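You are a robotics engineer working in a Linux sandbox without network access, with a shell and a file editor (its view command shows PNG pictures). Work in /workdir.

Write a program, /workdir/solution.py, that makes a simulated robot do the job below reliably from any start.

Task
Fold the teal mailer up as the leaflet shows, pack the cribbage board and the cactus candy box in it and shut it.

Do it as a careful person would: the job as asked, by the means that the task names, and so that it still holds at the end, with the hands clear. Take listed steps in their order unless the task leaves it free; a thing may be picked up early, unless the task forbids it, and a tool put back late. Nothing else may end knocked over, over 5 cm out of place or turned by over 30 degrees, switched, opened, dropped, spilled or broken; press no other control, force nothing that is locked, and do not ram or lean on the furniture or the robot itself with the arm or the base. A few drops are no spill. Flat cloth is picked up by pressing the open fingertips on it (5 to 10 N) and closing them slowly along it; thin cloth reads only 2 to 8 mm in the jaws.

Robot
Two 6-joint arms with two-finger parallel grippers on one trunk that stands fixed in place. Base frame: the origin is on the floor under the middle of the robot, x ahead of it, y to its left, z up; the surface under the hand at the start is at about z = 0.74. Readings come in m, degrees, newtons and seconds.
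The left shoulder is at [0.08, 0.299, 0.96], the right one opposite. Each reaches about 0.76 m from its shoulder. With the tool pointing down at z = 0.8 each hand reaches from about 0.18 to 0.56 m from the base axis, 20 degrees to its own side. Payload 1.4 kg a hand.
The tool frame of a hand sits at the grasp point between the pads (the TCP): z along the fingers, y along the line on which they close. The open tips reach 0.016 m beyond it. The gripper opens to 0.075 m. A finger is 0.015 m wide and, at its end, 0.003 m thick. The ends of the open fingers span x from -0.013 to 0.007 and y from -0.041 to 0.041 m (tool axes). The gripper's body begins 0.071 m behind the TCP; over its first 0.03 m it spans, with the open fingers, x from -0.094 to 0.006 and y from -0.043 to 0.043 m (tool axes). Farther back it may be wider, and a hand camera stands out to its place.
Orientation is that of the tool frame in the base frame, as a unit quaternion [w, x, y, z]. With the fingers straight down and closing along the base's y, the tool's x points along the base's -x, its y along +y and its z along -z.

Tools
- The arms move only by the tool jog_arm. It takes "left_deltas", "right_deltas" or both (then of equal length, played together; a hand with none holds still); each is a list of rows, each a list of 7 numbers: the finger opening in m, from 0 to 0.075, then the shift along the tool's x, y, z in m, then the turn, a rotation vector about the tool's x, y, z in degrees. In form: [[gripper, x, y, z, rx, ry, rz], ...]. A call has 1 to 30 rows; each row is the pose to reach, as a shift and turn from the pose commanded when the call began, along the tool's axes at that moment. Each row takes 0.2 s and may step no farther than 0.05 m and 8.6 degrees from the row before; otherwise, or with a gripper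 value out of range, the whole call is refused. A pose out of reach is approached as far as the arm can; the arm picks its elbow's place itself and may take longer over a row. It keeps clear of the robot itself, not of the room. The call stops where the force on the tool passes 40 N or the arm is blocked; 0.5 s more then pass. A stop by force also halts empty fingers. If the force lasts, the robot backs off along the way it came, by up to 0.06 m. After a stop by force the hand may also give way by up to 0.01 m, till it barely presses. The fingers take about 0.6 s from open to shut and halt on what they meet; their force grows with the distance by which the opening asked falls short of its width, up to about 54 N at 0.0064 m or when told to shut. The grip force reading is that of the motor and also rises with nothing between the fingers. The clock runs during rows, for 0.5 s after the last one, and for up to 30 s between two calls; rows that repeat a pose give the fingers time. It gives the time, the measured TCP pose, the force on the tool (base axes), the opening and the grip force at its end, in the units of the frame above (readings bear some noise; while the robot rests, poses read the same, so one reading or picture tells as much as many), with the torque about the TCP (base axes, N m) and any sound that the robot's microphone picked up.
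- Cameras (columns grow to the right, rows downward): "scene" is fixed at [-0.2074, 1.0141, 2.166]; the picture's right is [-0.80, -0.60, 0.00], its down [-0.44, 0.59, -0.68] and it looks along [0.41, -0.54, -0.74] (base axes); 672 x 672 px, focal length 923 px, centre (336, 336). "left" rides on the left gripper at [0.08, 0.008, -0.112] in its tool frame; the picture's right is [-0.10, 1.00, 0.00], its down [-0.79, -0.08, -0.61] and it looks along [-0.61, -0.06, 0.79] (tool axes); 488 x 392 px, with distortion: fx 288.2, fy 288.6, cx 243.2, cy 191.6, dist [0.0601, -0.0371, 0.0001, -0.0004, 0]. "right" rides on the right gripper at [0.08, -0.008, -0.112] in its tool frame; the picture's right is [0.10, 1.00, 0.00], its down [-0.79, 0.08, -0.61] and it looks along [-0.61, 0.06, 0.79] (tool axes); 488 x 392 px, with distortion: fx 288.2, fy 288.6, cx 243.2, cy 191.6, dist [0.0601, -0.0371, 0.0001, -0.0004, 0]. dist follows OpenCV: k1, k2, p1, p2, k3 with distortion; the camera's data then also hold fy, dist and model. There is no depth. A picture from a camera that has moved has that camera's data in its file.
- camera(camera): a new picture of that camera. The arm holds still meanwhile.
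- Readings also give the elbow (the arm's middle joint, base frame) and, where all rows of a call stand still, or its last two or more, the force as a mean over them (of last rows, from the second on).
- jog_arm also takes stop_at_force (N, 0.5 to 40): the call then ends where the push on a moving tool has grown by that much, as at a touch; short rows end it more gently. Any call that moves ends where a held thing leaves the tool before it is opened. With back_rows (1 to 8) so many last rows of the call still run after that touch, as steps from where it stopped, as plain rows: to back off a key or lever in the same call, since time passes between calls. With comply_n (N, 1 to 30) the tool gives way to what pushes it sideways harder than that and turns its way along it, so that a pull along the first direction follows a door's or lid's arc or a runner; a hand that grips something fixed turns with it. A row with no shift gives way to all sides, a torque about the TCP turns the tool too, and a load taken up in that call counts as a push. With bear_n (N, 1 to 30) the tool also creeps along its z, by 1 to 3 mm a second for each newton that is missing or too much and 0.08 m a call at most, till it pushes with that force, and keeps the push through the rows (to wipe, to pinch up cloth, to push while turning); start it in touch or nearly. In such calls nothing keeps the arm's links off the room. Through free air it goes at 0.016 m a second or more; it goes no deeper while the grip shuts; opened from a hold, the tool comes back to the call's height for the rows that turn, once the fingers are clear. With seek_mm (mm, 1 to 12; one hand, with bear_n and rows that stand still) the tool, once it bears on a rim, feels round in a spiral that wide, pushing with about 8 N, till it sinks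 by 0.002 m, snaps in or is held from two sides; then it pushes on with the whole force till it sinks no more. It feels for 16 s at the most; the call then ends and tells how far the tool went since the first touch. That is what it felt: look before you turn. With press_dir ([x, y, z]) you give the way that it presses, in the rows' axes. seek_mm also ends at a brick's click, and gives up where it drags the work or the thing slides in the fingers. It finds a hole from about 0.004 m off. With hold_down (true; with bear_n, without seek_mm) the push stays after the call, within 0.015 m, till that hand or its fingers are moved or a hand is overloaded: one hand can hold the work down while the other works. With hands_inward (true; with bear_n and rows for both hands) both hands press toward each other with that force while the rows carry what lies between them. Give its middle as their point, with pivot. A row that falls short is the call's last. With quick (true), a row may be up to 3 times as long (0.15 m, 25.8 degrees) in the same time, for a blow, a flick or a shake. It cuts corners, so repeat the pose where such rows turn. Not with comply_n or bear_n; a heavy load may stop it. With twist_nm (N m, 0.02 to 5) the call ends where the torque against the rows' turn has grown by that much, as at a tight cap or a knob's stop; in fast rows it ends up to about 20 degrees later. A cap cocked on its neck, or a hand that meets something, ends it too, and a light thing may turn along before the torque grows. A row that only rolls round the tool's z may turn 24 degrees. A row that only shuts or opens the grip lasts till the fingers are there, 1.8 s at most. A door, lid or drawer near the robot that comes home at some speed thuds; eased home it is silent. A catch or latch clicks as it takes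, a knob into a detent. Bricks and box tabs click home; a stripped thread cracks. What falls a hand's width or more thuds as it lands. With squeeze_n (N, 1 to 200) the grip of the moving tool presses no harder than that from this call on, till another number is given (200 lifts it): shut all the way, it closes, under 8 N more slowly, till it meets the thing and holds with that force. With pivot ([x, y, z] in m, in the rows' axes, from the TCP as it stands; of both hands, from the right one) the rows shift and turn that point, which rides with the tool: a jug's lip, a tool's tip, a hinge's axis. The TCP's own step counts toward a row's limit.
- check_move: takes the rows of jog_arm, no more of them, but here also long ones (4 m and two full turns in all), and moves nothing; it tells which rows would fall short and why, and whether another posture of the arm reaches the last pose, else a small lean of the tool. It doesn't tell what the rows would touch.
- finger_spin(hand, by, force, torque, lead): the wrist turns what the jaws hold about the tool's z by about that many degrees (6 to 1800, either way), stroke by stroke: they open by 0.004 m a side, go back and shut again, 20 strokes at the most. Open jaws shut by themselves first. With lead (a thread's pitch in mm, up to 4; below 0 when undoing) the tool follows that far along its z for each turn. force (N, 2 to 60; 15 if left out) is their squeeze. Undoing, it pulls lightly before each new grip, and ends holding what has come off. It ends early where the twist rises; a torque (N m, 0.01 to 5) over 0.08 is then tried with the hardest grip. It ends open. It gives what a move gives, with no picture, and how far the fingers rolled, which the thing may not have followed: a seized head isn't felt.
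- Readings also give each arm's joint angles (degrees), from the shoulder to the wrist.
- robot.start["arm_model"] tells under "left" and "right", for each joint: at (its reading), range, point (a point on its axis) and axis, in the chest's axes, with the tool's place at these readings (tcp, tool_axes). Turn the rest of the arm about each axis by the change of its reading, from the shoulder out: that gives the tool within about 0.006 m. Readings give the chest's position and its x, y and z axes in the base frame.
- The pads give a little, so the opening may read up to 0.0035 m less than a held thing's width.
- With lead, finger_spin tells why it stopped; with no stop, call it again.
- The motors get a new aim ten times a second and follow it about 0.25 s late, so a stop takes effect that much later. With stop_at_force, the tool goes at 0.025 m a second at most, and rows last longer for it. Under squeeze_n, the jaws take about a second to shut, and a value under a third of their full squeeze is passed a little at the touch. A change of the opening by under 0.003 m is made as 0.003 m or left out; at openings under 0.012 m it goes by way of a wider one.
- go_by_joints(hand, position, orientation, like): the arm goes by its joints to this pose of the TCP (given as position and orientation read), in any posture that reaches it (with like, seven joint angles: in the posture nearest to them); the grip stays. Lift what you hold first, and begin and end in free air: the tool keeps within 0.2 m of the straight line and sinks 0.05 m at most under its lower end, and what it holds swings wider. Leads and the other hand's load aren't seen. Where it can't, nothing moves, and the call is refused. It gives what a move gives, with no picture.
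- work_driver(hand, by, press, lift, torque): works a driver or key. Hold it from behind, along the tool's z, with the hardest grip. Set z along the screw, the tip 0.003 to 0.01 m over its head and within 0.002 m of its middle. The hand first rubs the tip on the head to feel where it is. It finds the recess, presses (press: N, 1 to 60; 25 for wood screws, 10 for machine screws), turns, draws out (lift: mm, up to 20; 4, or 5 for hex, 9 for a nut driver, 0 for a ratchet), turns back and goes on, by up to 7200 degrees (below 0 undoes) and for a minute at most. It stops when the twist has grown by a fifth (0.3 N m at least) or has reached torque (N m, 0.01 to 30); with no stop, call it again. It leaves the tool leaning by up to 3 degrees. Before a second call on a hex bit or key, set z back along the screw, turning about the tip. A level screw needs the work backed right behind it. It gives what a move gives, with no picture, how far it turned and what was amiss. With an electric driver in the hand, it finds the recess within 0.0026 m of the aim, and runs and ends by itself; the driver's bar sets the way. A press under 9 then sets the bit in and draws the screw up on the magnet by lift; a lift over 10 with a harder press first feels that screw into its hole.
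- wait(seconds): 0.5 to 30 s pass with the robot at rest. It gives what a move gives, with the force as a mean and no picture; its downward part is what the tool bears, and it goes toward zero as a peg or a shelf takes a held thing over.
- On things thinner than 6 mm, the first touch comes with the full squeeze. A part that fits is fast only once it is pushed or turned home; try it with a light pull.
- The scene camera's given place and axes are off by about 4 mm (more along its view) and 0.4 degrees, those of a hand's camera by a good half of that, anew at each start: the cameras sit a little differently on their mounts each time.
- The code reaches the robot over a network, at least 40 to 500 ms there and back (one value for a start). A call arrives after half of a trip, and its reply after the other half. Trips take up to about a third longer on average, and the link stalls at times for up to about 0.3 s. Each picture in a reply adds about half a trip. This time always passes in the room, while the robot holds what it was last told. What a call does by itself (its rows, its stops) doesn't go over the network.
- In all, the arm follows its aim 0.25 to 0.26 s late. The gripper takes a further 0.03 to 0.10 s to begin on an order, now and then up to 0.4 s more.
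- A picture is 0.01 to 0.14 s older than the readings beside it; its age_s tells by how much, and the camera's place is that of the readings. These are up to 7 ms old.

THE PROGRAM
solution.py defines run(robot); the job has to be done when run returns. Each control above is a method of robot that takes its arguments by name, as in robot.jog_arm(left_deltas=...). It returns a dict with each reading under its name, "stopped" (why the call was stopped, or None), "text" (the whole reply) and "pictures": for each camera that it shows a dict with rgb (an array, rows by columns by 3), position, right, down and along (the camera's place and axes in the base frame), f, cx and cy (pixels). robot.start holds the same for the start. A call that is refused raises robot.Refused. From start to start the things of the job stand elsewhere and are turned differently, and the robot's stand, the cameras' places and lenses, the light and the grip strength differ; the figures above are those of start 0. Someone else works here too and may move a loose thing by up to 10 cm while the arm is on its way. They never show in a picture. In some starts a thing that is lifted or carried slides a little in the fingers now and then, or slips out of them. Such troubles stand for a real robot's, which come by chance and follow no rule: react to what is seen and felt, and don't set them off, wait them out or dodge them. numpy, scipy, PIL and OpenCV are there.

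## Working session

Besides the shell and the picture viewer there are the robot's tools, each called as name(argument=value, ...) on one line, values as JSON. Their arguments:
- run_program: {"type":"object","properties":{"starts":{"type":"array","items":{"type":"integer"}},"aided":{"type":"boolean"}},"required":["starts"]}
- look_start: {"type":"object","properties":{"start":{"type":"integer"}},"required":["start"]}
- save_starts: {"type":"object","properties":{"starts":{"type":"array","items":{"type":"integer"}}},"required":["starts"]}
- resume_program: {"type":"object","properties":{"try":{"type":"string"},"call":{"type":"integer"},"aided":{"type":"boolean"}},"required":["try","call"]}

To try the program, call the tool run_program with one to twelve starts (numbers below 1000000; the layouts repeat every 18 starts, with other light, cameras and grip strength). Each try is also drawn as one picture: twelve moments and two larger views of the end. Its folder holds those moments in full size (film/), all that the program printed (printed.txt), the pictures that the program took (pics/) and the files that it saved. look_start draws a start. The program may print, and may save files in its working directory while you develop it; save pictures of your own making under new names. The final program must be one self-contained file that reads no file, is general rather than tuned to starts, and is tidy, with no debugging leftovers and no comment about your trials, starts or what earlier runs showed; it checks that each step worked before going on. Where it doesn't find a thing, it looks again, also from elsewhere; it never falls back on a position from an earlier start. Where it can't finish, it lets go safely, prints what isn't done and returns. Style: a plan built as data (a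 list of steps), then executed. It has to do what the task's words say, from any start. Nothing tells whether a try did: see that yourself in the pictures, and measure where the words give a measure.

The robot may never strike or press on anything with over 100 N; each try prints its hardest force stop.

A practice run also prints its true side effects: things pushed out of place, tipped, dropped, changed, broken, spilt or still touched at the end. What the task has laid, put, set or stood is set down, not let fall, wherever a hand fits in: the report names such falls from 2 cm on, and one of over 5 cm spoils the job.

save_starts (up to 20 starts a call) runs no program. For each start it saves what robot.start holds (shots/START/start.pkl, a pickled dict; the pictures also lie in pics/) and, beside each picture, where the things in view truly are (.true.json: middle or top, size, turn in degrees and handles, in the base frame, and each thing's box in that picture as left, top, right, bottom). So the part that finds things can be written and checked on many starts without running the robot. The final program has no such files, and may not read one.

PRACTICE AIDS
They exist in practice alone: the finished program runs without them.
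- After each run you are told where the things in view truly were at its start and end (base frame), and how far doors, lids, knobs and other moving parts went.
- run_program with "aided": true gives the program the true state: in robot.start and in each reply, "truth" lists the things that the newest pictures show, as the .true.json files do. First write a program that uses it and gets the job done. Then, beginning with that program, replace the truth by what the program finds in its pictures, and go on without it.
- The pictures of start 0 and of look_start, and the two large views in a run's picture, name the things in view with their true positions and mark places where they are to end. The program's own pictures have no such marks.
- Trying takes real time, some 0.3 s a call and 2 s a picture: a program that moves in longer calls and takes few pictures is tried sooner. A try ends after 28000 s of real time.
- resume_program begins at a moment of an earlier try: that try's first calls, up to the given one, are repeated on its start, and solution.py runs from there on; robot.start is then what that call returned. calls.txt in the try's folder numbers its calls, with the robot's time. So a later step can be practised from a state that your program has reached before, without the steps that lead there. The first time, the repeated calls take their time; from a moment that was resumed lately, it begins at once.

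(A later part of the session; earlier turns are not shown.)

```bash
cd /workdir && ls && ls src dev && cat src/p1.py
```

```text
ck
dev
dev_old
pics
runs
shots
solution.py
src
start0
dev:
__pycache__
bot2.py
bot3.py
card.py
crop.py
dry.py
est.py
hand.py
kin.py
lib.py
mont.py
ops.py
p_close.py
p_close2.py
p_close3.py
p_ear.py
p_flap.py
p_wing.py
p_wing2.py
plan.py
t1.py
tips.py
top.py
top2.py
vis0.py

src:
p1.py
p2.py
p3.py
t_mask.py
t_survey.py
"""Folds a teal mailer, packs a cribbage board and a candy box in it and shuts it.

The job is the list PLAN at the end of the file. Each step has an action and a test of its result; a step is repeated
until the test holds. The cameras keep one estimate of the mailer's place, its crease angles and the arms' errors.

Lengths are in mm, angles in degrees (joints and the estimate: radians), forces in N. The mailer's frame has its
origin under the middle of the base, x to the right and y toward the lid; a crease is at 0 when flat and at 90 when
shut. A hand's frame is the tool frame moved to the fingertips.
"""
import re
from collections import namedtuple
from functools import lru_cache

import cv2
import numpy as np
from scipy.ndimage import map_coordinates
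from scipy.optimize import minimize
from scipy.spatial.distance import cdist
from scipy.spatial.transform import Rotation


class Trouble(Exception):
    """Something did not go as planned; the step has to begin again."""


# ---------------------------------------------------------------------------------------------------------- geometry

rad = np.radians
norm = np.linalg.norm
X, Y, Z = np.eye(3)
ROOM = np.eye(4)
TABLE = 740.0


def rot(vector):
    return cv2.Rodrigues(np.asarray(vector, float))[0]


def rotvec(matrix):
    return cv2.Rodrigues(matrix[:3, :3])[0].ravel()


def turn(axis, degrees):
    return rot(rad(degrees) * axis)


def frame(rotation=ROOM[:3, :3], point=(0, 0, 0)):
    result = ROOM.copy()
    result[:3, :3], result[:3, 3] = rotation, point
    return result


def shift(point):
    return frame(point=point)


def twist(values):
    return frame(rot(values[3:]), values[:3])


def inv(pose):
    return frame(pose[:3, :3].T, -pose[:3, :3].T @ pose[:3, 3])


def apply(pose, points):
    return np.asarray(points, float) @ pose[:3, :3].T + pose[:3, 3]


def unit(vectors):
    return vectors / (norm(vectors, axis=-1, keepdims=True) + 1e-12)


def blend(a, b, t):
    return frame(rot(t * rotvec(b @ inv(a))) @ a[:3, :3], (1 - t) * a[:3, 3] + t * b[:3, 3])


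def apart(a, b):
    """Distance and angle between two poses."""
    return np.array([norm(a[:3, 3] - b[:3, 3]), np.degrees(norm(rotvec(b @ inv(a))))])


def wrap(degrees):
    return (degrees + 180) % 360 - 180


def lying(x, y, yaw, z=TABLE):
    return frame(turn(Z, yaw), (x, y, z))


def place_of(pose):
    """x, y and yaw of a pose."""
    return np.array([pose[0, 3], pose[1, 3], np.degrees(np.arctan2(pose[1, 0], pose[0, 0]))])


def block(xs, ys, zs):
    return np.array([(x, y, z) for x in xs for y in ys for z in zs], float)


def rigid(axes):
    u, _, v = np.linalg.svd(np.array(axes, float).T)
    return u @ v


# -------------------------------------------------------------------------------------------------------- the mailer

CARD = 3.0
HALF_LENGTH, HALF_WIDTH, WALL = 88.3, 51.5, 63.1
RIM = HALF_WIDTH + WALL
Panel = namedtuple('Panel', 'parent pivot axis outline normals limits')


def blank_panels():
    """The flat blank as a tree of convex panels, each hinged on its parent."""
    panels = {}

    def add(name, parent, pivot, axis, outline):
        outline = cv2.convexHull(np.float32(outline))[:, 0].astype(float)
        sides = np.roll(outline, -1, 0) - outline
        normals = unit(np.c_[sides[:, 1], -sides[:, 0]])
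        panels[name] = Panel(parent, np.r_[pivot, CARD / 2], axis, outline, normals, (outline * normals).sum(1))

    def mirrored(half, signs):
        return np.r_[half, np.array(half) * signs]

    add('base', None, (0, 0), X, mirrored([(HALF_LENGTH, -HALF_WIDTH), (HALF_LENGTH, HALF_WIDTH)], (-1, 1)))
    add('front', 'base', (0, -HALF_WIDTH), -X, mirrored([(85.5, -RIM), (85.5, -HALF_WIDTH)], (-1, 1)))
    add('back', 'base', (0, HALF_WIDTH), X, mirrored([(85.5, HALF_WIDTH), (85.5, RIM)], (-1, 1)))
    add('lid', 'back', (0, RIM), X, mirrored([(78.1, RIM), (78.1, 214.2)], (-1, 1)))
    add('flap', 'lid', (0, 214), X, mirrored([(72.6, 214), (72.5, 252), (66.4, 265.4), (53, 271.6)], (-1, 1)))
    ear = np.array([(85, 55), (128, 55), (132.4, 58.5), (132.4, 96.8), (107, 111.4), (85, 112.4)])
    wing = np.array([(77.3, 115.6), (97.9, 123.3), (118.5, 141.5), (131.2, 159.8), (131, 189.4), (77.3, 208.2)])
    for side, name in ((-1, 'left '), (1, 'right ')):
        for part, parent, pivot, outline in (
                ('front ear', 'front', 85, ear * (1, -1)),
                ('back ear', 'back', 85, ear),
                ('outer', 'base', HALF_LENGTH, mirrored([(HALF_LENGTH, 53.3), (152.3, 53.1)], (1, -1))),
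                ('top', name + 'outer', 151.3, mirrored([(151.3, 48.8), (158.1, 48.8)], (1, -1))),
                ('inner', name + 'top', 158.1, mirrored([(158.1, 48.8), (219.5, 45.9)], (1, -1))),
                ('wing', 'lid', 77.3, wing)):
            add(name + part, parent, (side * pivot, 0), -side * Y, outline * (side, 1))
    return panels


PANELS = blank_panels()
CREASES = list(PANELS)[1:]


def panel_frame(angles, name):
    """Where a panel lies in the mailer's frame; its own coordinates are those of the flat blank."""
    panel = PANELS[name]
    if panel.parent is None:
        return ROOM
    fold = turn(panel.axis, angles.get(name, 0))
    return panel_frame(angles, panel.parent) @ frame(fold, panel.pivot - fold @ panel.pivot)


def on_panel(angles, name, x, y, z=0):
    return apply(panel_frame(angles, name), (x, y, z))


def outside(panel, points):
    """How far points of a panel's plane lie outside its outline."""
    return (points[..., :2] @ panel.normals.T - panel.limits).max(-1)


def mailer_shape(angles):
    return [apply(panel_frame(angles, name), np.insert(panel.outline, 2, CARD / 2, 1))
            for name, panel in PANELS.items()]


def rides_on(name, crease):
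    return name is not None and (name == crease or rides_on(PANELS[name].parent, crease))


def outline_samples(step=4):
    """Points on the cut edges and the creases, as rows: panel, x, y, outward normal, whether it is a crease."""
    rows = []

    def walk(name, corners, hole=False):
        panel = PANELS[name]
        for a, b in zip(corners, corners[1:]):
            normal = unit(np.array([b[1] - a[1], a[0] - b[0]]))
            count = max(1, round(norm(b - a) / step))
            for p in a + np.outer((np.arange(count) + .5) / count, b - a):
                joins = [other for other in PANELS if outside(PANELS[other], p + 1.2 * normal) < 0]
                tab_or_notch = name == 'front' and abs(p[0]) < 12 or 'inner' in name and abs(p[1]) < 11
                if hole or panel.parent in joins or not (joins or tab_or_notch):
                    rows.append([list(PANELS).index(name), *p, *normal, panel.parent in joins])

    for name, panel in PANELS.items():
        walk(name, np.r_[panel.outline, panel.outline[:1]])
    for side in (-1, 1):
        walk('base', side * np.array([(79.2, -11), (79.2, 11), (84, 11), (84, -11), (79.2, -11)]), hole=True)
    walk('front', np.array([(10 * np.cos(a), 10 * np.sin(a) - RIM) for a in rad(np.linspace(160, 20, 7))]), hole=True)
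    return np.array(rows)


OUTLINE = outline_samples()
RIDES = np.array([[rides_on(name, crease) for crease in CREASES] for name in PANELS])


# ---------------------------------------------------------------------------------------------------------- the robot

TIP = shift(16 * Z)
SHELF = block((-140, 140), (-450, 450), (845, 893))


class Arm:
    """Kinematics of one arm, up to its fingertips."""
    JOINTS = [0, 1, 3, 4, 5, 6]
    WEIGHT = np.array([1, 1, 1, 200, 200, 200])

    def __init__(self, start, name):
        model = start['arm_model'][name]
        chest = frame(rigid(start['chest axes']), 1000 * np.array(start['chest position']))
        self.zero = rad(model['at'])[self.JOINTS]
        self.low, self.high = rad(model['range'])[self.JOINTS].T
        self.points = apply(chest, 1000 * np.array(model['point'])[self.JOINTS])
        self.axes = unit(np.array(model['axis'])[self.JOINTS]) @ chest[:3, :3].T
        self.tip = chest @ frame(rigid(model['tool_axes']), 1000 * np.array(model['tcp'])) @ TIP

    def chain(self, q):
        """The fingertips' pose, and a point and the axis of each joint."""
        pose, points, axes = ROOM, [], []
        for point, axis, angle in zip(self.points, self.axes, q - self.zero):
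            points.append(apply(pose, point))
            axes.append(pose[:3, :3] @ axis)
            swing = rot(axis * angle)
            pose = pose @ frame(swing, point - swing @ point)
        return pose @ self.tip, np.array(points), np.array(axes)

    def forward(self, q):
        return self.chain(q)[0]

    def jacobian(self, q, at=(0, 0, 0)):
        pose, points, axes = self.chain(q)
        return pose, np.r_[np.cross(axes, apply(pose, at) - points).T, axes.T]

    def solve(self, goal, q=None):
        """Joint angles for a pose, and by how much they miss it."""
        if q is None:
            wrist = apply(goal, -186 * Z) - self.points[0]
            q = np.r_[np.arctan2(wrist[1], wrist[0]) * self.axes[0, 2], rad([35, 90, 50, 90, 0])]
        for _ in range(30):
            pose, jacobian = self.jacobian(q)
            error = np.r_[goal[:3, 3] - pose[:3, 3], rotvec(goal @ inv(pose))] * self.WEIGHT
            jacobian *= self.WEIGHT[:, None]
            step = np.linalg.solve(jacobian.T @ jacobian + 10 * np.eye(6), jacobian.T @ error)
            last, q = q, np.clip(q + step * min(1, .4 / (abs(step).max() + 1e-12)), self.low, self.high)
            if abs(q - last).max() < 1e-4:
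                break
        return q, norm(error)

    def links(self, q):
        """Upper arm, forearm and wrist as balls: rows of x, y, z, radius."""
        _, p, axes = self.chain(q)
        up = unit(np.cross(axes[2], p[3] - p[2]))
        motor = axes[4] * np.sign(axes[4] @ (p[4] - p[5]))
        rods = ((p[1], p[2], 45, 8), (p[2] - 50 * up, p[3], 40, 9), (p[3] - 15 * axes[3], p[3] + 15 * axes[3], 42, 2),
                (p[4] + 15 * motor, p[4] + 35 * motor, 40, 2))
        return np.concatenate([np.insert(np.linspace(a, b, count), 3, radius, 1) for a, b, radius, count in rods])


def hand_shape(side, gap):
    """Fingers, rail, body and camera as convex pieces in the hand's frame."""
    sections = ((0, -7, 3), (-25, -20, 6), (-50, -48, 13), (-72, -92, 26), (-86, -92, 26))
    pieces = [np.concatenate([block((x, 7), (way * gap / 2, way * (gap / 2 + thick)), [z]) for z, x, thick in pair])
              for way in (-1, 1) for pair in zip(sections, sections[1:])]
    ring = 32 * np.exp(1j * np.arange(8) * np.pi / 4)
    body = np.array([(p.real - 44, p.imag, z) for p in ring for z in (-100, -215)])
    y = -8 * side
    return pieces + [block((-94, 6), (-43, 43), (-87, -108)), body, block((-20, 80), (y - 5, y + 5), (-130, -140)),
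                     block((66, 98), (y - 15, y + 15), (-122, -152))]


@lru_cache(None)
def hand_cloud(side, gap):
    """Points all over the hand, about 12 mm apart."""
    points = np.concatenate([(piece[:, None] * t + piece * (1 - t)).reshape(-1, 3)
                             for t in (0, .5, .33, .17) for piece in hand_shape(side, gap)])
    return points[np.unique(np.round(points / 16), axis=0, return_index=True)[1]]


def aim(camera, lean_x=0, lean_y=0):
    """A hand's orientation: fingers down, its camera toward that azimuth, its top leaning toward +x and +y."""
    return rot(rad([-lean_y, lean_x, 0])) @ turn(Z, camera) @ np.diag([1., -1, -1])


def put(point, orientation, spot=(0, 0, 0)):
    """The hand's pose that has its `spot` at `point`."""
    return frame(orientation, point) @ shift(-np.asarray(spot, float))


def drawn_back(pose, distance):
    return pose @ shift(-distance * Z)


def corner(orientation, direction):
    """The spot of the shut fingertips that leads in a direction."""
    return np.clip(orientation.T @ direction / .15, -1, 1) * (7, 3, 0)


def touch(point, orientation, direction):
    return put(point, orientation, corner(orientation, direction))
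```

```bash
cd /workdir && cat src/p2.py
```

```text
# ------------------------------------------------------------------------------------------------------------ pictures

class View:
    """A picture without lens distortion.

    `hidden` marks the robot in it, `table` the free table top, and `tint` is the table's hue in its light.
    """

    def __init__(self, picture):
        self.focal = np.array([picture['f'], picture.get('fy', picture['f'])])
        self.centre = np.array([picture['cx'], picture['cy']]) - .5
        self.size = np.array(picture['rgb'].shape[1::-1])
        matrix = np.r_[np.c_[np.diag(self.focal), self.centre], [Z]]
        maps = cv2.initUndistortRectifyMap(matrix, np.array(picture.get('dist', np.zeros(5)), float), None, matrix,
                                           tuple(map(int, self.size)), cv2.CV_32FC1)
        self.rgb = cv2.remap(picture['rgb'], *maps, cv2.INTER_CUBIC, borderMode=cv2.BORDER_REPLICATE).astype(np.float32)
        self.mount = frame(rigid([picture[k] for k in ('right', 'down', 'along')]), 1000 * np.array(picture['position']))
        self.hand = self.joints = self.table = self.tint = None
        self.hidden = np.zeros(self.rgb.shape[:2], bool)

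    def pixels(self, local):
        return self.focal * local[..., :2] / np.maximum(local[..., 2:], 1) + self.centre

    def rays(self, pixels):
        return np.insert((np.asarray(pixels, float) - self.centre) / self.focal, 2, 1, -1)

    def on_plane(self, camera, pixels, height):
        rays = self.rays(pixels) @ camera[:3, :3].T
        return camera[:3, 3] + rays * ((height - camera[2, 3]) / np.minimum(rays[:, 2:], -1e-3))

    def paint(self, pose, pieces, scale=1, near=15):
        """The mask of convex pieces whose frame lies at `pose` in the camera's."""
        mask = np.zeros(self.size[::-1] // scale, np.uint8)
        for piece in pieces:
            points = apply(pose, piece)
            if points[:, 2].min() < near:
                a, b = points[points[:, 2] >= near][:, None], points[points[:, 2] < near]
                if not len(a):
                    continue
                cuts = a + (b - a) * (a[..., 2:] - near) / (a[..., 2:] - b[:, 2:])
                points = np.r_[a[:, 0], cuts.reshape(-1, 3)]
            hull = cv2.convexHull((8 * ((self.pixels(points) + .5) / scale - .5)).astype(np.int32))
            cv2.fillConvexPoly(mask, hull, 1, shift=3)
        return mask

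    def hide(self, camera, pieces, margin):
        mask = cv2.dilate(self.paint(inv(camera), pieces), np.ones((2 * margin + 1,) * 2, np.uint8))
        self.hidden |= mask > 0

    def from_above(self, camera, points):
        """The colours at a grid of points of the room, and which of them are in sight."""
        local = apply(inv(camera), points)
        pixels = self.pixels(local).astype(np.float32)
        free = cv2.remap(np.uint8(~self.hidden), pixels, None, cv2.INTER_NEAREST)
        return cv2.remap(self.rgb, pixels, None, cv2.INTER_LINEAR), (free > 0) & (local[..., 2] > 30)


def tealness(rgb):
    return (rgb[..., 1:].min(-1) - rgb[..., 0]) / (rgb.max(-1) + 10)


def is_teal(rgb):
    return tealness(rgb) > .3


def fingertip_pixel(rgb, guess, reach=22):
    """The middle of the last 30 square pixels of a dark fingertip, or None if its background is not plain."""
    def share(patch, finger, ground):
        return (ground - patch) @ (ground - finger) / (norm(ground - finger) ** 2 + 1e-6)

    def grown(mask, size):
        return cv2.dilate(mask, np.ones((size, size), np.uint8))

    left, top = np.round(guess).astype(int) - reach
    window = rgb[top:top + 2 * reach + 8, left:left + 2 * reach]
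    finger = np.median(window[window.max(2) <= np.percentile(window.max(2), 8)], 0)
    ground = np.median(window[:8].reshape(-1, 3), 0)
    labels = cv2.connectedComponents(np.uint8(share(window, finger, ground) > .5))[1]
    if norm(ground - finger) < 40 or not labels[-1].any():
        return None
    mask = np.uint8(labels == np.bincount(labels[-1][labels[-1] > 0]).argmax())
    row, column = rows[0], int(columns[rows <= rows[0] + 1].mean())
    if not (6 <= row <= 2 * reach - 8 and 10 < column < 2 * reach - 10):
        return None
    patch, mask = (image[row - 6:row + 12, column - 10:column + 11] for image in (window, mask))
    ring, core = grown(mask, 9) > grown(mask, 5), grown(1 - mask, 3) == 0
    if core.sum() < 8:
        return None
    cover = share(patch, np.median(patch[core], 0), np.median(patch[ring], 0))
    fine = cv2.resize(cover * grown(mask, 5), None, fx=8, fy=8, interpolation=cv2.INTER_CUBIC) > .5
    end = np.argwhere(fine)[:30 * 64, ::-1]
    if cover[ring].std() > .15 or len(end) < 30 * 64:
        return None
    return (end.mean(0) + .5) / 8 - .5 + (left + column - 10, top + row - 6)


def teal_edges(view, pixels, normals, ranges):
    """For each point, up to three offsets along its normal at which teal ends; 1000 where there are fewer."""
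    half = np.ceil(ranges.max()) + 4
    offsets = np.arange(-half, half + .1, .5)
    at = (pixels[:, None] + normals[:, None] * offsets[:, None]).T[::-1]
    red, green, blue = np.moveaxis(view.rgb, 2, 0)
    amount, teal, hidden = (map_coordinates(image, at, order=1, cval=np.nan).T for image in (
        np.maximum((green + blue) / 2 - red, 0), tealness(view.rgb), np.float32(view.hidden)))
    drop = np.nan_to_num((amount[:, 4:-8] - amount[:, 8:-4]) / (np.maximum(amount[:, :-12], amount[:, 2:-10]) + 10))
    beyond = np.minimum(np.minimum(teal[:, 8:-4], teal[:, 10:-2]), teal[:, 12:])
    offsets = offsets[6:-6]
    good = (drop > .2) & (teal[:, 1:-11] > .3) & (beyond < .3) & (hidden[:, 6:-6] < .5)
    good &= (drop >= np.roll(drop, 1, 1)) & (drop > np.roll(drop, -1, 1)) & (abs(offsets) <= ranges[:, None] + .5)
    best = np.argsort(-drop * good, 1)[:, :3].clip(1, len(offsets) - 2)
    before, peak, after = (np.take_along_axis(drop, best + k, 1) for k in (-1, 0, 1))
    fraction = np.clip(.5 * (before - after) / np.minimum(before - 2 * peak + after, -1e-6), -1, 1)
    return np.where(np.take_along_axis(good, best, 1), offsets[best] + fraction / 2 + .3, 1000)


def consensus(jacobian, offsets, tolerance, random, count=300):
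    """The unknowns, each of unit spread, that put most edge points on one of their offsets."""
    u, s, v = np.linalg.svd(jacobian, full_matrices=False)
    size = int(np.clip((s > 2 * tolerance).sum(), 1, 16))
    basis = u[:, :size] * s[:size]
    guesses, spreads = np.zeros((count, size)), np.tile(np.eye(size), (count, 1, 1))
    found = np.flatnonzero(offsets.min(1) < 500)
    for _ in range(2 * size + 8):
        pick = random.choice(found, count)
        gain = np.einsum('nij,nj->ni', spreads, basis[pick])
        variance = (gain * basis[pick]).sum(1, keepdims=True) + tolerance ** 2
        error = offsets[pick] - (guesses * basis[pick]).sum(1, keepdims=True)
        choice = (error ** 2 / variance / 2 - random.gumbel(size=error.shape)).argmin(1)
        error = np.take_along_axis(error, choice[:, None], 1)
        weight = gain / variance * (error ** 2 < 9 * variance)
        guesses += weight * error
        spreads -= weight[:, :, None] * gain[:, None]
    misses = abs(offsets[found] - (guesses @ basis[found].T)[..., None]).min(2)
    scores = np.exp(-(misses / tolerance) ** 2 / 2).sum(1) - .7 * (guesses ** 2).sum(1)
    return v[:size].T @ guesses[scores.argmax()]


class Matcher:
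    """Scores places of a shape by the pixels of its colour that it covers, less the other pixels that it covers."""

    def __init__(self, views, cameras, masks, shape, height=TABLE, scale=2):
        self.views, self.cameras, self.masks = views, cameras, masks
        self.shape, self.height, self.scale = shape, height, scale
        self.votes = [cv2.resize(np.float32(2 * mask - 1) * ~view.hidden, tuple(map(int, view.size // scale)),
                                 interpolation=cv2.INTER_AREA) for view, mask in zip(views, masks)]

    def cover(self, place):
        """The score, and the number of pixels in sight, of the shape at x, y, yaw."""
        total = np.zeros(2)
        for view, camera, votes in zip(self.views, self.cameras, self.votes):
            under = votes[view.paint(inv(camera) @ lying(*place, self.height), self.shape, self.scale) > 0]
            total += under.sum(), np.count_nonzero(under)
        return total

    def seeds(self, random, count):
        """Random places at which the colour shows on the table."""
        points = np.concatenate([
            view.on_plane(camera, np.argwhere(mask & view.table & ~view.hidden)[:, ::-1], self.height + 10)
            for view, camera, mask in zip(self.views, self.cameras, self.masks)])
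        return np.c_[random.choice(points[:, :2], count), random.uniform(-180, 180, count)] if len(points) else []

    def best(self, random, places, spread, brood, rounds=9):
        """The best place near any of `places`, by ever finer random search from the best of each heading."""
        scored = [(self.cover(place)[0], *place) for place in places]
        for k in range(rounds):
            leaders = {wrap(entry[3]) // 24: entry for entry in sorted(scored)}
            parents = np.array(sorted(leaders.values(), reverse=True)[:max(1, 10 - 2 * k)])[:, 1:]
            trials = random.choice(parents, brood) + random.normal(0, spread, (brood, 3)) * .7 ** k
            scored += [(self.cover(place)[0], *place) for place in trials]
        return np.array(max(scored)[1:])


# -------------------------------------------------------------------------------------------------------- the estimate

class Estimate:
    """Kalman filter on the arms' errors, the mailer's place, its creases and the scene camera's error.

    An arm's error is: joint offsets, a twist at the hand, a twist at the shoulder, and a twist that fades as it moves.
    """
    ARMS = {-1: slice(0, 24), 1: slice(24, 48)}
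    BOX, ANGLES, SCENE = slice(48, 54), slice(54, 70), slice(70, 76)
    PLAY = np.r_[1, 1, 1, rad([.2] * 3)]

    def __init__(self):
        arm = np.r_[rad([1.5, 2, 2, 3, 3, 3]), 3, 3, 3, rad([.4, .4, 1]), 12, 12, 12, rad([.3, .7, .3]), self.PLAY]
        self.state = np.zeros(76)
        self.state[50] = TABLE
        self.cov = np.diag(np.r_[arm, arm, 5, 5, 2, rad([.1, .1, 1] + [.2] * 16), 3, 3, 6, rad([.3] * 3)] ** 2)

    def copy(self):
        other = Estimate()
        other.state, other.cov = self.state.copy(), self.cov.copy()
        return other

    @property
    def box(self):
        values = self.state[self.BOX]
        return frame(rot(values[5] * Z) @ rot([*values[3:5], 0]), values[:3])

    @property
    def angles(self):
        return dict(zip(CREASES, np.degrees(self.state[self.ANGLES])))

    def doubt(self, crease):
        index = self.ANGLES.start + CREASES.index(crease)
        return np.degrees(np.sqrt(self.cov[index, index]))

    def expect(self, crease, angle, doubt):
        index = self.ANGLES.start + CREASES.index(crease)
        self.cov[index], self.cov[:, index] = 0, 0
        self.state[index], self.cov[index, index] = rad(angle), rad(doubt) ** 2

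    def move_box(self, mm, degrees, place=None):
        """Allows for an unseen slide of the mailer, to `place` if that is given."""
        if place is not None:
            self.state[[48, 49, 53]] = *place[:2], rad(place[2])
        self.cov[[48, 49, 53], [48, 49, 53]] += mm ** 2, mm ** 2, rad(degrees) ** 2

    def move_arm(self, side, travel):
        kept = .98 * np.exp(-travel / rad(60))
        part = slice(self.ARMS[side].start + 18, self.ARMS[side].stop)
        self.state[part] *= kept
        self.cov[part] *= kept
        self.cov[:, part] *= kept
        self.cov[part, part] += np.diag(self.PLAY ** 2 * (1 - kept ** 2))

    def fingertips(self, hand, q):
        error = self.state[self.ARMS[hand.side]]
        shoulder = shift(hand.arm.points[0])
        return (shoulder @ twist(error[12:18]) @ inv(shoulder) @ hand.arm.forward(q + error[:6])
                @ twist(error[6:12] + error[18:]))

    def camera(self, view):
        if view.hand is None:
            return view.mount @ twist(self.state[self.SCENE])
        return self.fingertips(view.hand, view.joints) @ view.mount

    def camera_jacobian(self, view):
        jacobian, back = np.zeros((6, len(self.state))), inv(self.camera(view))
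        part = self.SCENE if view.hand is None else self.ARMS[view.hand.side]
        for index in range(part.start, part.stop):
            self.state[index] += 1e-5
            step = back @ self.camera(view)
            self.state[index] -= 1e-5
            jacobian[:, index] = np.r_[step[:3, 3], step[2, 1], step[0, 2], step[1, 0]] / 1e-5
        return jacobian

    def outline(self, view):
        """Where teal should end in a picture: pixels, their outward normals, and how those move with the state."""
        camera, box, angles = self.camera(view), self.box, self.angles
        eye, owner, crease = camera[:3, 3], OUTLINE[:, 0].astype(int), OUTLINE[:, 5] > 0
        frames = np.array([box @ panel_frame(angles, name) for name in PANELS])
        axes, origins = frames[owner, :3, :3], frames[owner, :3, 3]
        facing = np.sign(((eye - origins) * axes[..., 2]).sum(1) - CARD / 2)
        points = np.einsum('kij,kj->ki', axes, np.c_[OUTLINE[:, 1:3], CARD / 2 * (1 + facing * ~crease)]) + origins
        outward = np.einsum('kij,kj->ki', axes[..., :2], OUTLINE[:, 3:5])
        across = unit(np.cross(np.cross(axes[..., 2], outward), points - eye))
        across *= np.sign((across * outward).sum(1, keepdims=True))
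        points += across * CARD / 2 * crease[:, None]
        local, side = apply(inv(camera), points), across @ camera[:3, :3]
        pixels, normals = view.pixels(local), unit(side[:, :2])
        gradient = across * view.focal[0] / np.maximum(local[:, 2:] * norm(side[:, :2], axis=1, keepdims=True), 1)

        rays = points + 3 * across / norm(gradient, axis=1, keepdims=True) - eye
        behind = np.full(len(points), np.inf)
        for k, panel in enumerate(PANELS.values()):
            start, ways = apply(inv(frames[k]), eye), rays @ frames[k, :3, :3]
            for face in (0, CARD):
                t = (face - start[2]) / (ways[:, 2] + 1e-9)
                hits = (t > 0) & (owner != k) & (outside(panel, start + t[:, None] * ways) < 0)
                behind[hits] = np.minimum(behind, (t - 1) * norm(rays, axis=1))[hits]
        cut_shows = (-CARD * facing * (gradient * axes[..., 2]).sum(1) > 1.5) & ~crease
        usable = np.isinf(behind) | cut_shows & (behind > 4)
        usable &= (local[:, 2] > 30) & (abs((unit(points - eye) * axes[..., 2]).sum(1)) > .15)
        usable &= ((pixels > 6) & (pixels < view.size - 7)).all(1)
        usable[usable] = ~view.hidden[tuple(np.round(pixels[usable]).astype(int).T[::-1])]

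        points, gradient = points[usable], gradient[usable]
        wrench = np.c_[gradient @ camera[:3, :3], np.cross(points - eye, gradient) @ camera[:3, :3]]
        jacobian = -wrench @ self.camera_jacobian(view)
        jacobian[:, self.BOX] = np.c_[gradient, np.cross(points - box[:3, 3], gradient) @ box[:3, :3]]
        for k, name in enumerate(CREASES):
            pivot, axis = apply(frames[k + 1], PANELS[name].pivot), frames[k + 1, :3, :3] @ PANELS[name].axis
            jacobian[:, self.ANGLES.start + k] = RIDES[owner[usable], k] * (np.cross(points - pivot, gradient) @ axis)
        return pixels[usable], normals[usable], jacobian

    def fitted(self, view, random):
        """The estimate after a picture, with the numbers of outline points that were found and that were due."""
        new, info, root = self.copy(), np.linalg.inv(self.cov), np.linalg.cholesky(self.cov)
        for cap in (50, 25, 10, 4, 2.5, 2):
            pixels, normals, jacobian = new.outline(view)
            if len(pixels) < 10:
                return self, 0, len(pixels)
            spread = norm(jacobian @ root, axis=1)
            if cap > 10 and 6 * spread.max() < cap:
                continue
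            offsets = teal_edges(view, pixels, normals, np.clip(3.5 * spread, 2, cap))
            if (offsets.min(1) < 500).sum() < 10:
                return self, 0, len(pixels)
            home, step, tolerance = self.state - new.state, np.zeros(len(info)), max(cap / 15, .8)
            if cap >= 10:
                step = home + root @ consensus(jacobian @ root, offsets - (jacobian @ home)[:, None], tolerance, random)
            for slack in (2, 1.4, 1):
                nearest = abs(offsets - (jacobian @ step)[:, None]).argmin(1)
                chosen = offsets[np.arange(len(offsets)), nearest]
                misses = chosen - jacobian @ step
                weights = (abs(misses) < 20) / (1 + (misses / slack / tolerance) ** 2) ** 2 / max(1, tolerance) ** 2
                normal = info + jacobian.T @ (jacobian * weights[:, None])
                step = np.linalg.solve(normal, jacobian.T @ (weights * chosen) + info @ home)
            new.state += step
        cov = np.linalg.inv(normal)
        new.cov = (cov + cov.T) / 2
        return new, int((abs(misses) < 1.2).sum()), len(pixels)
```

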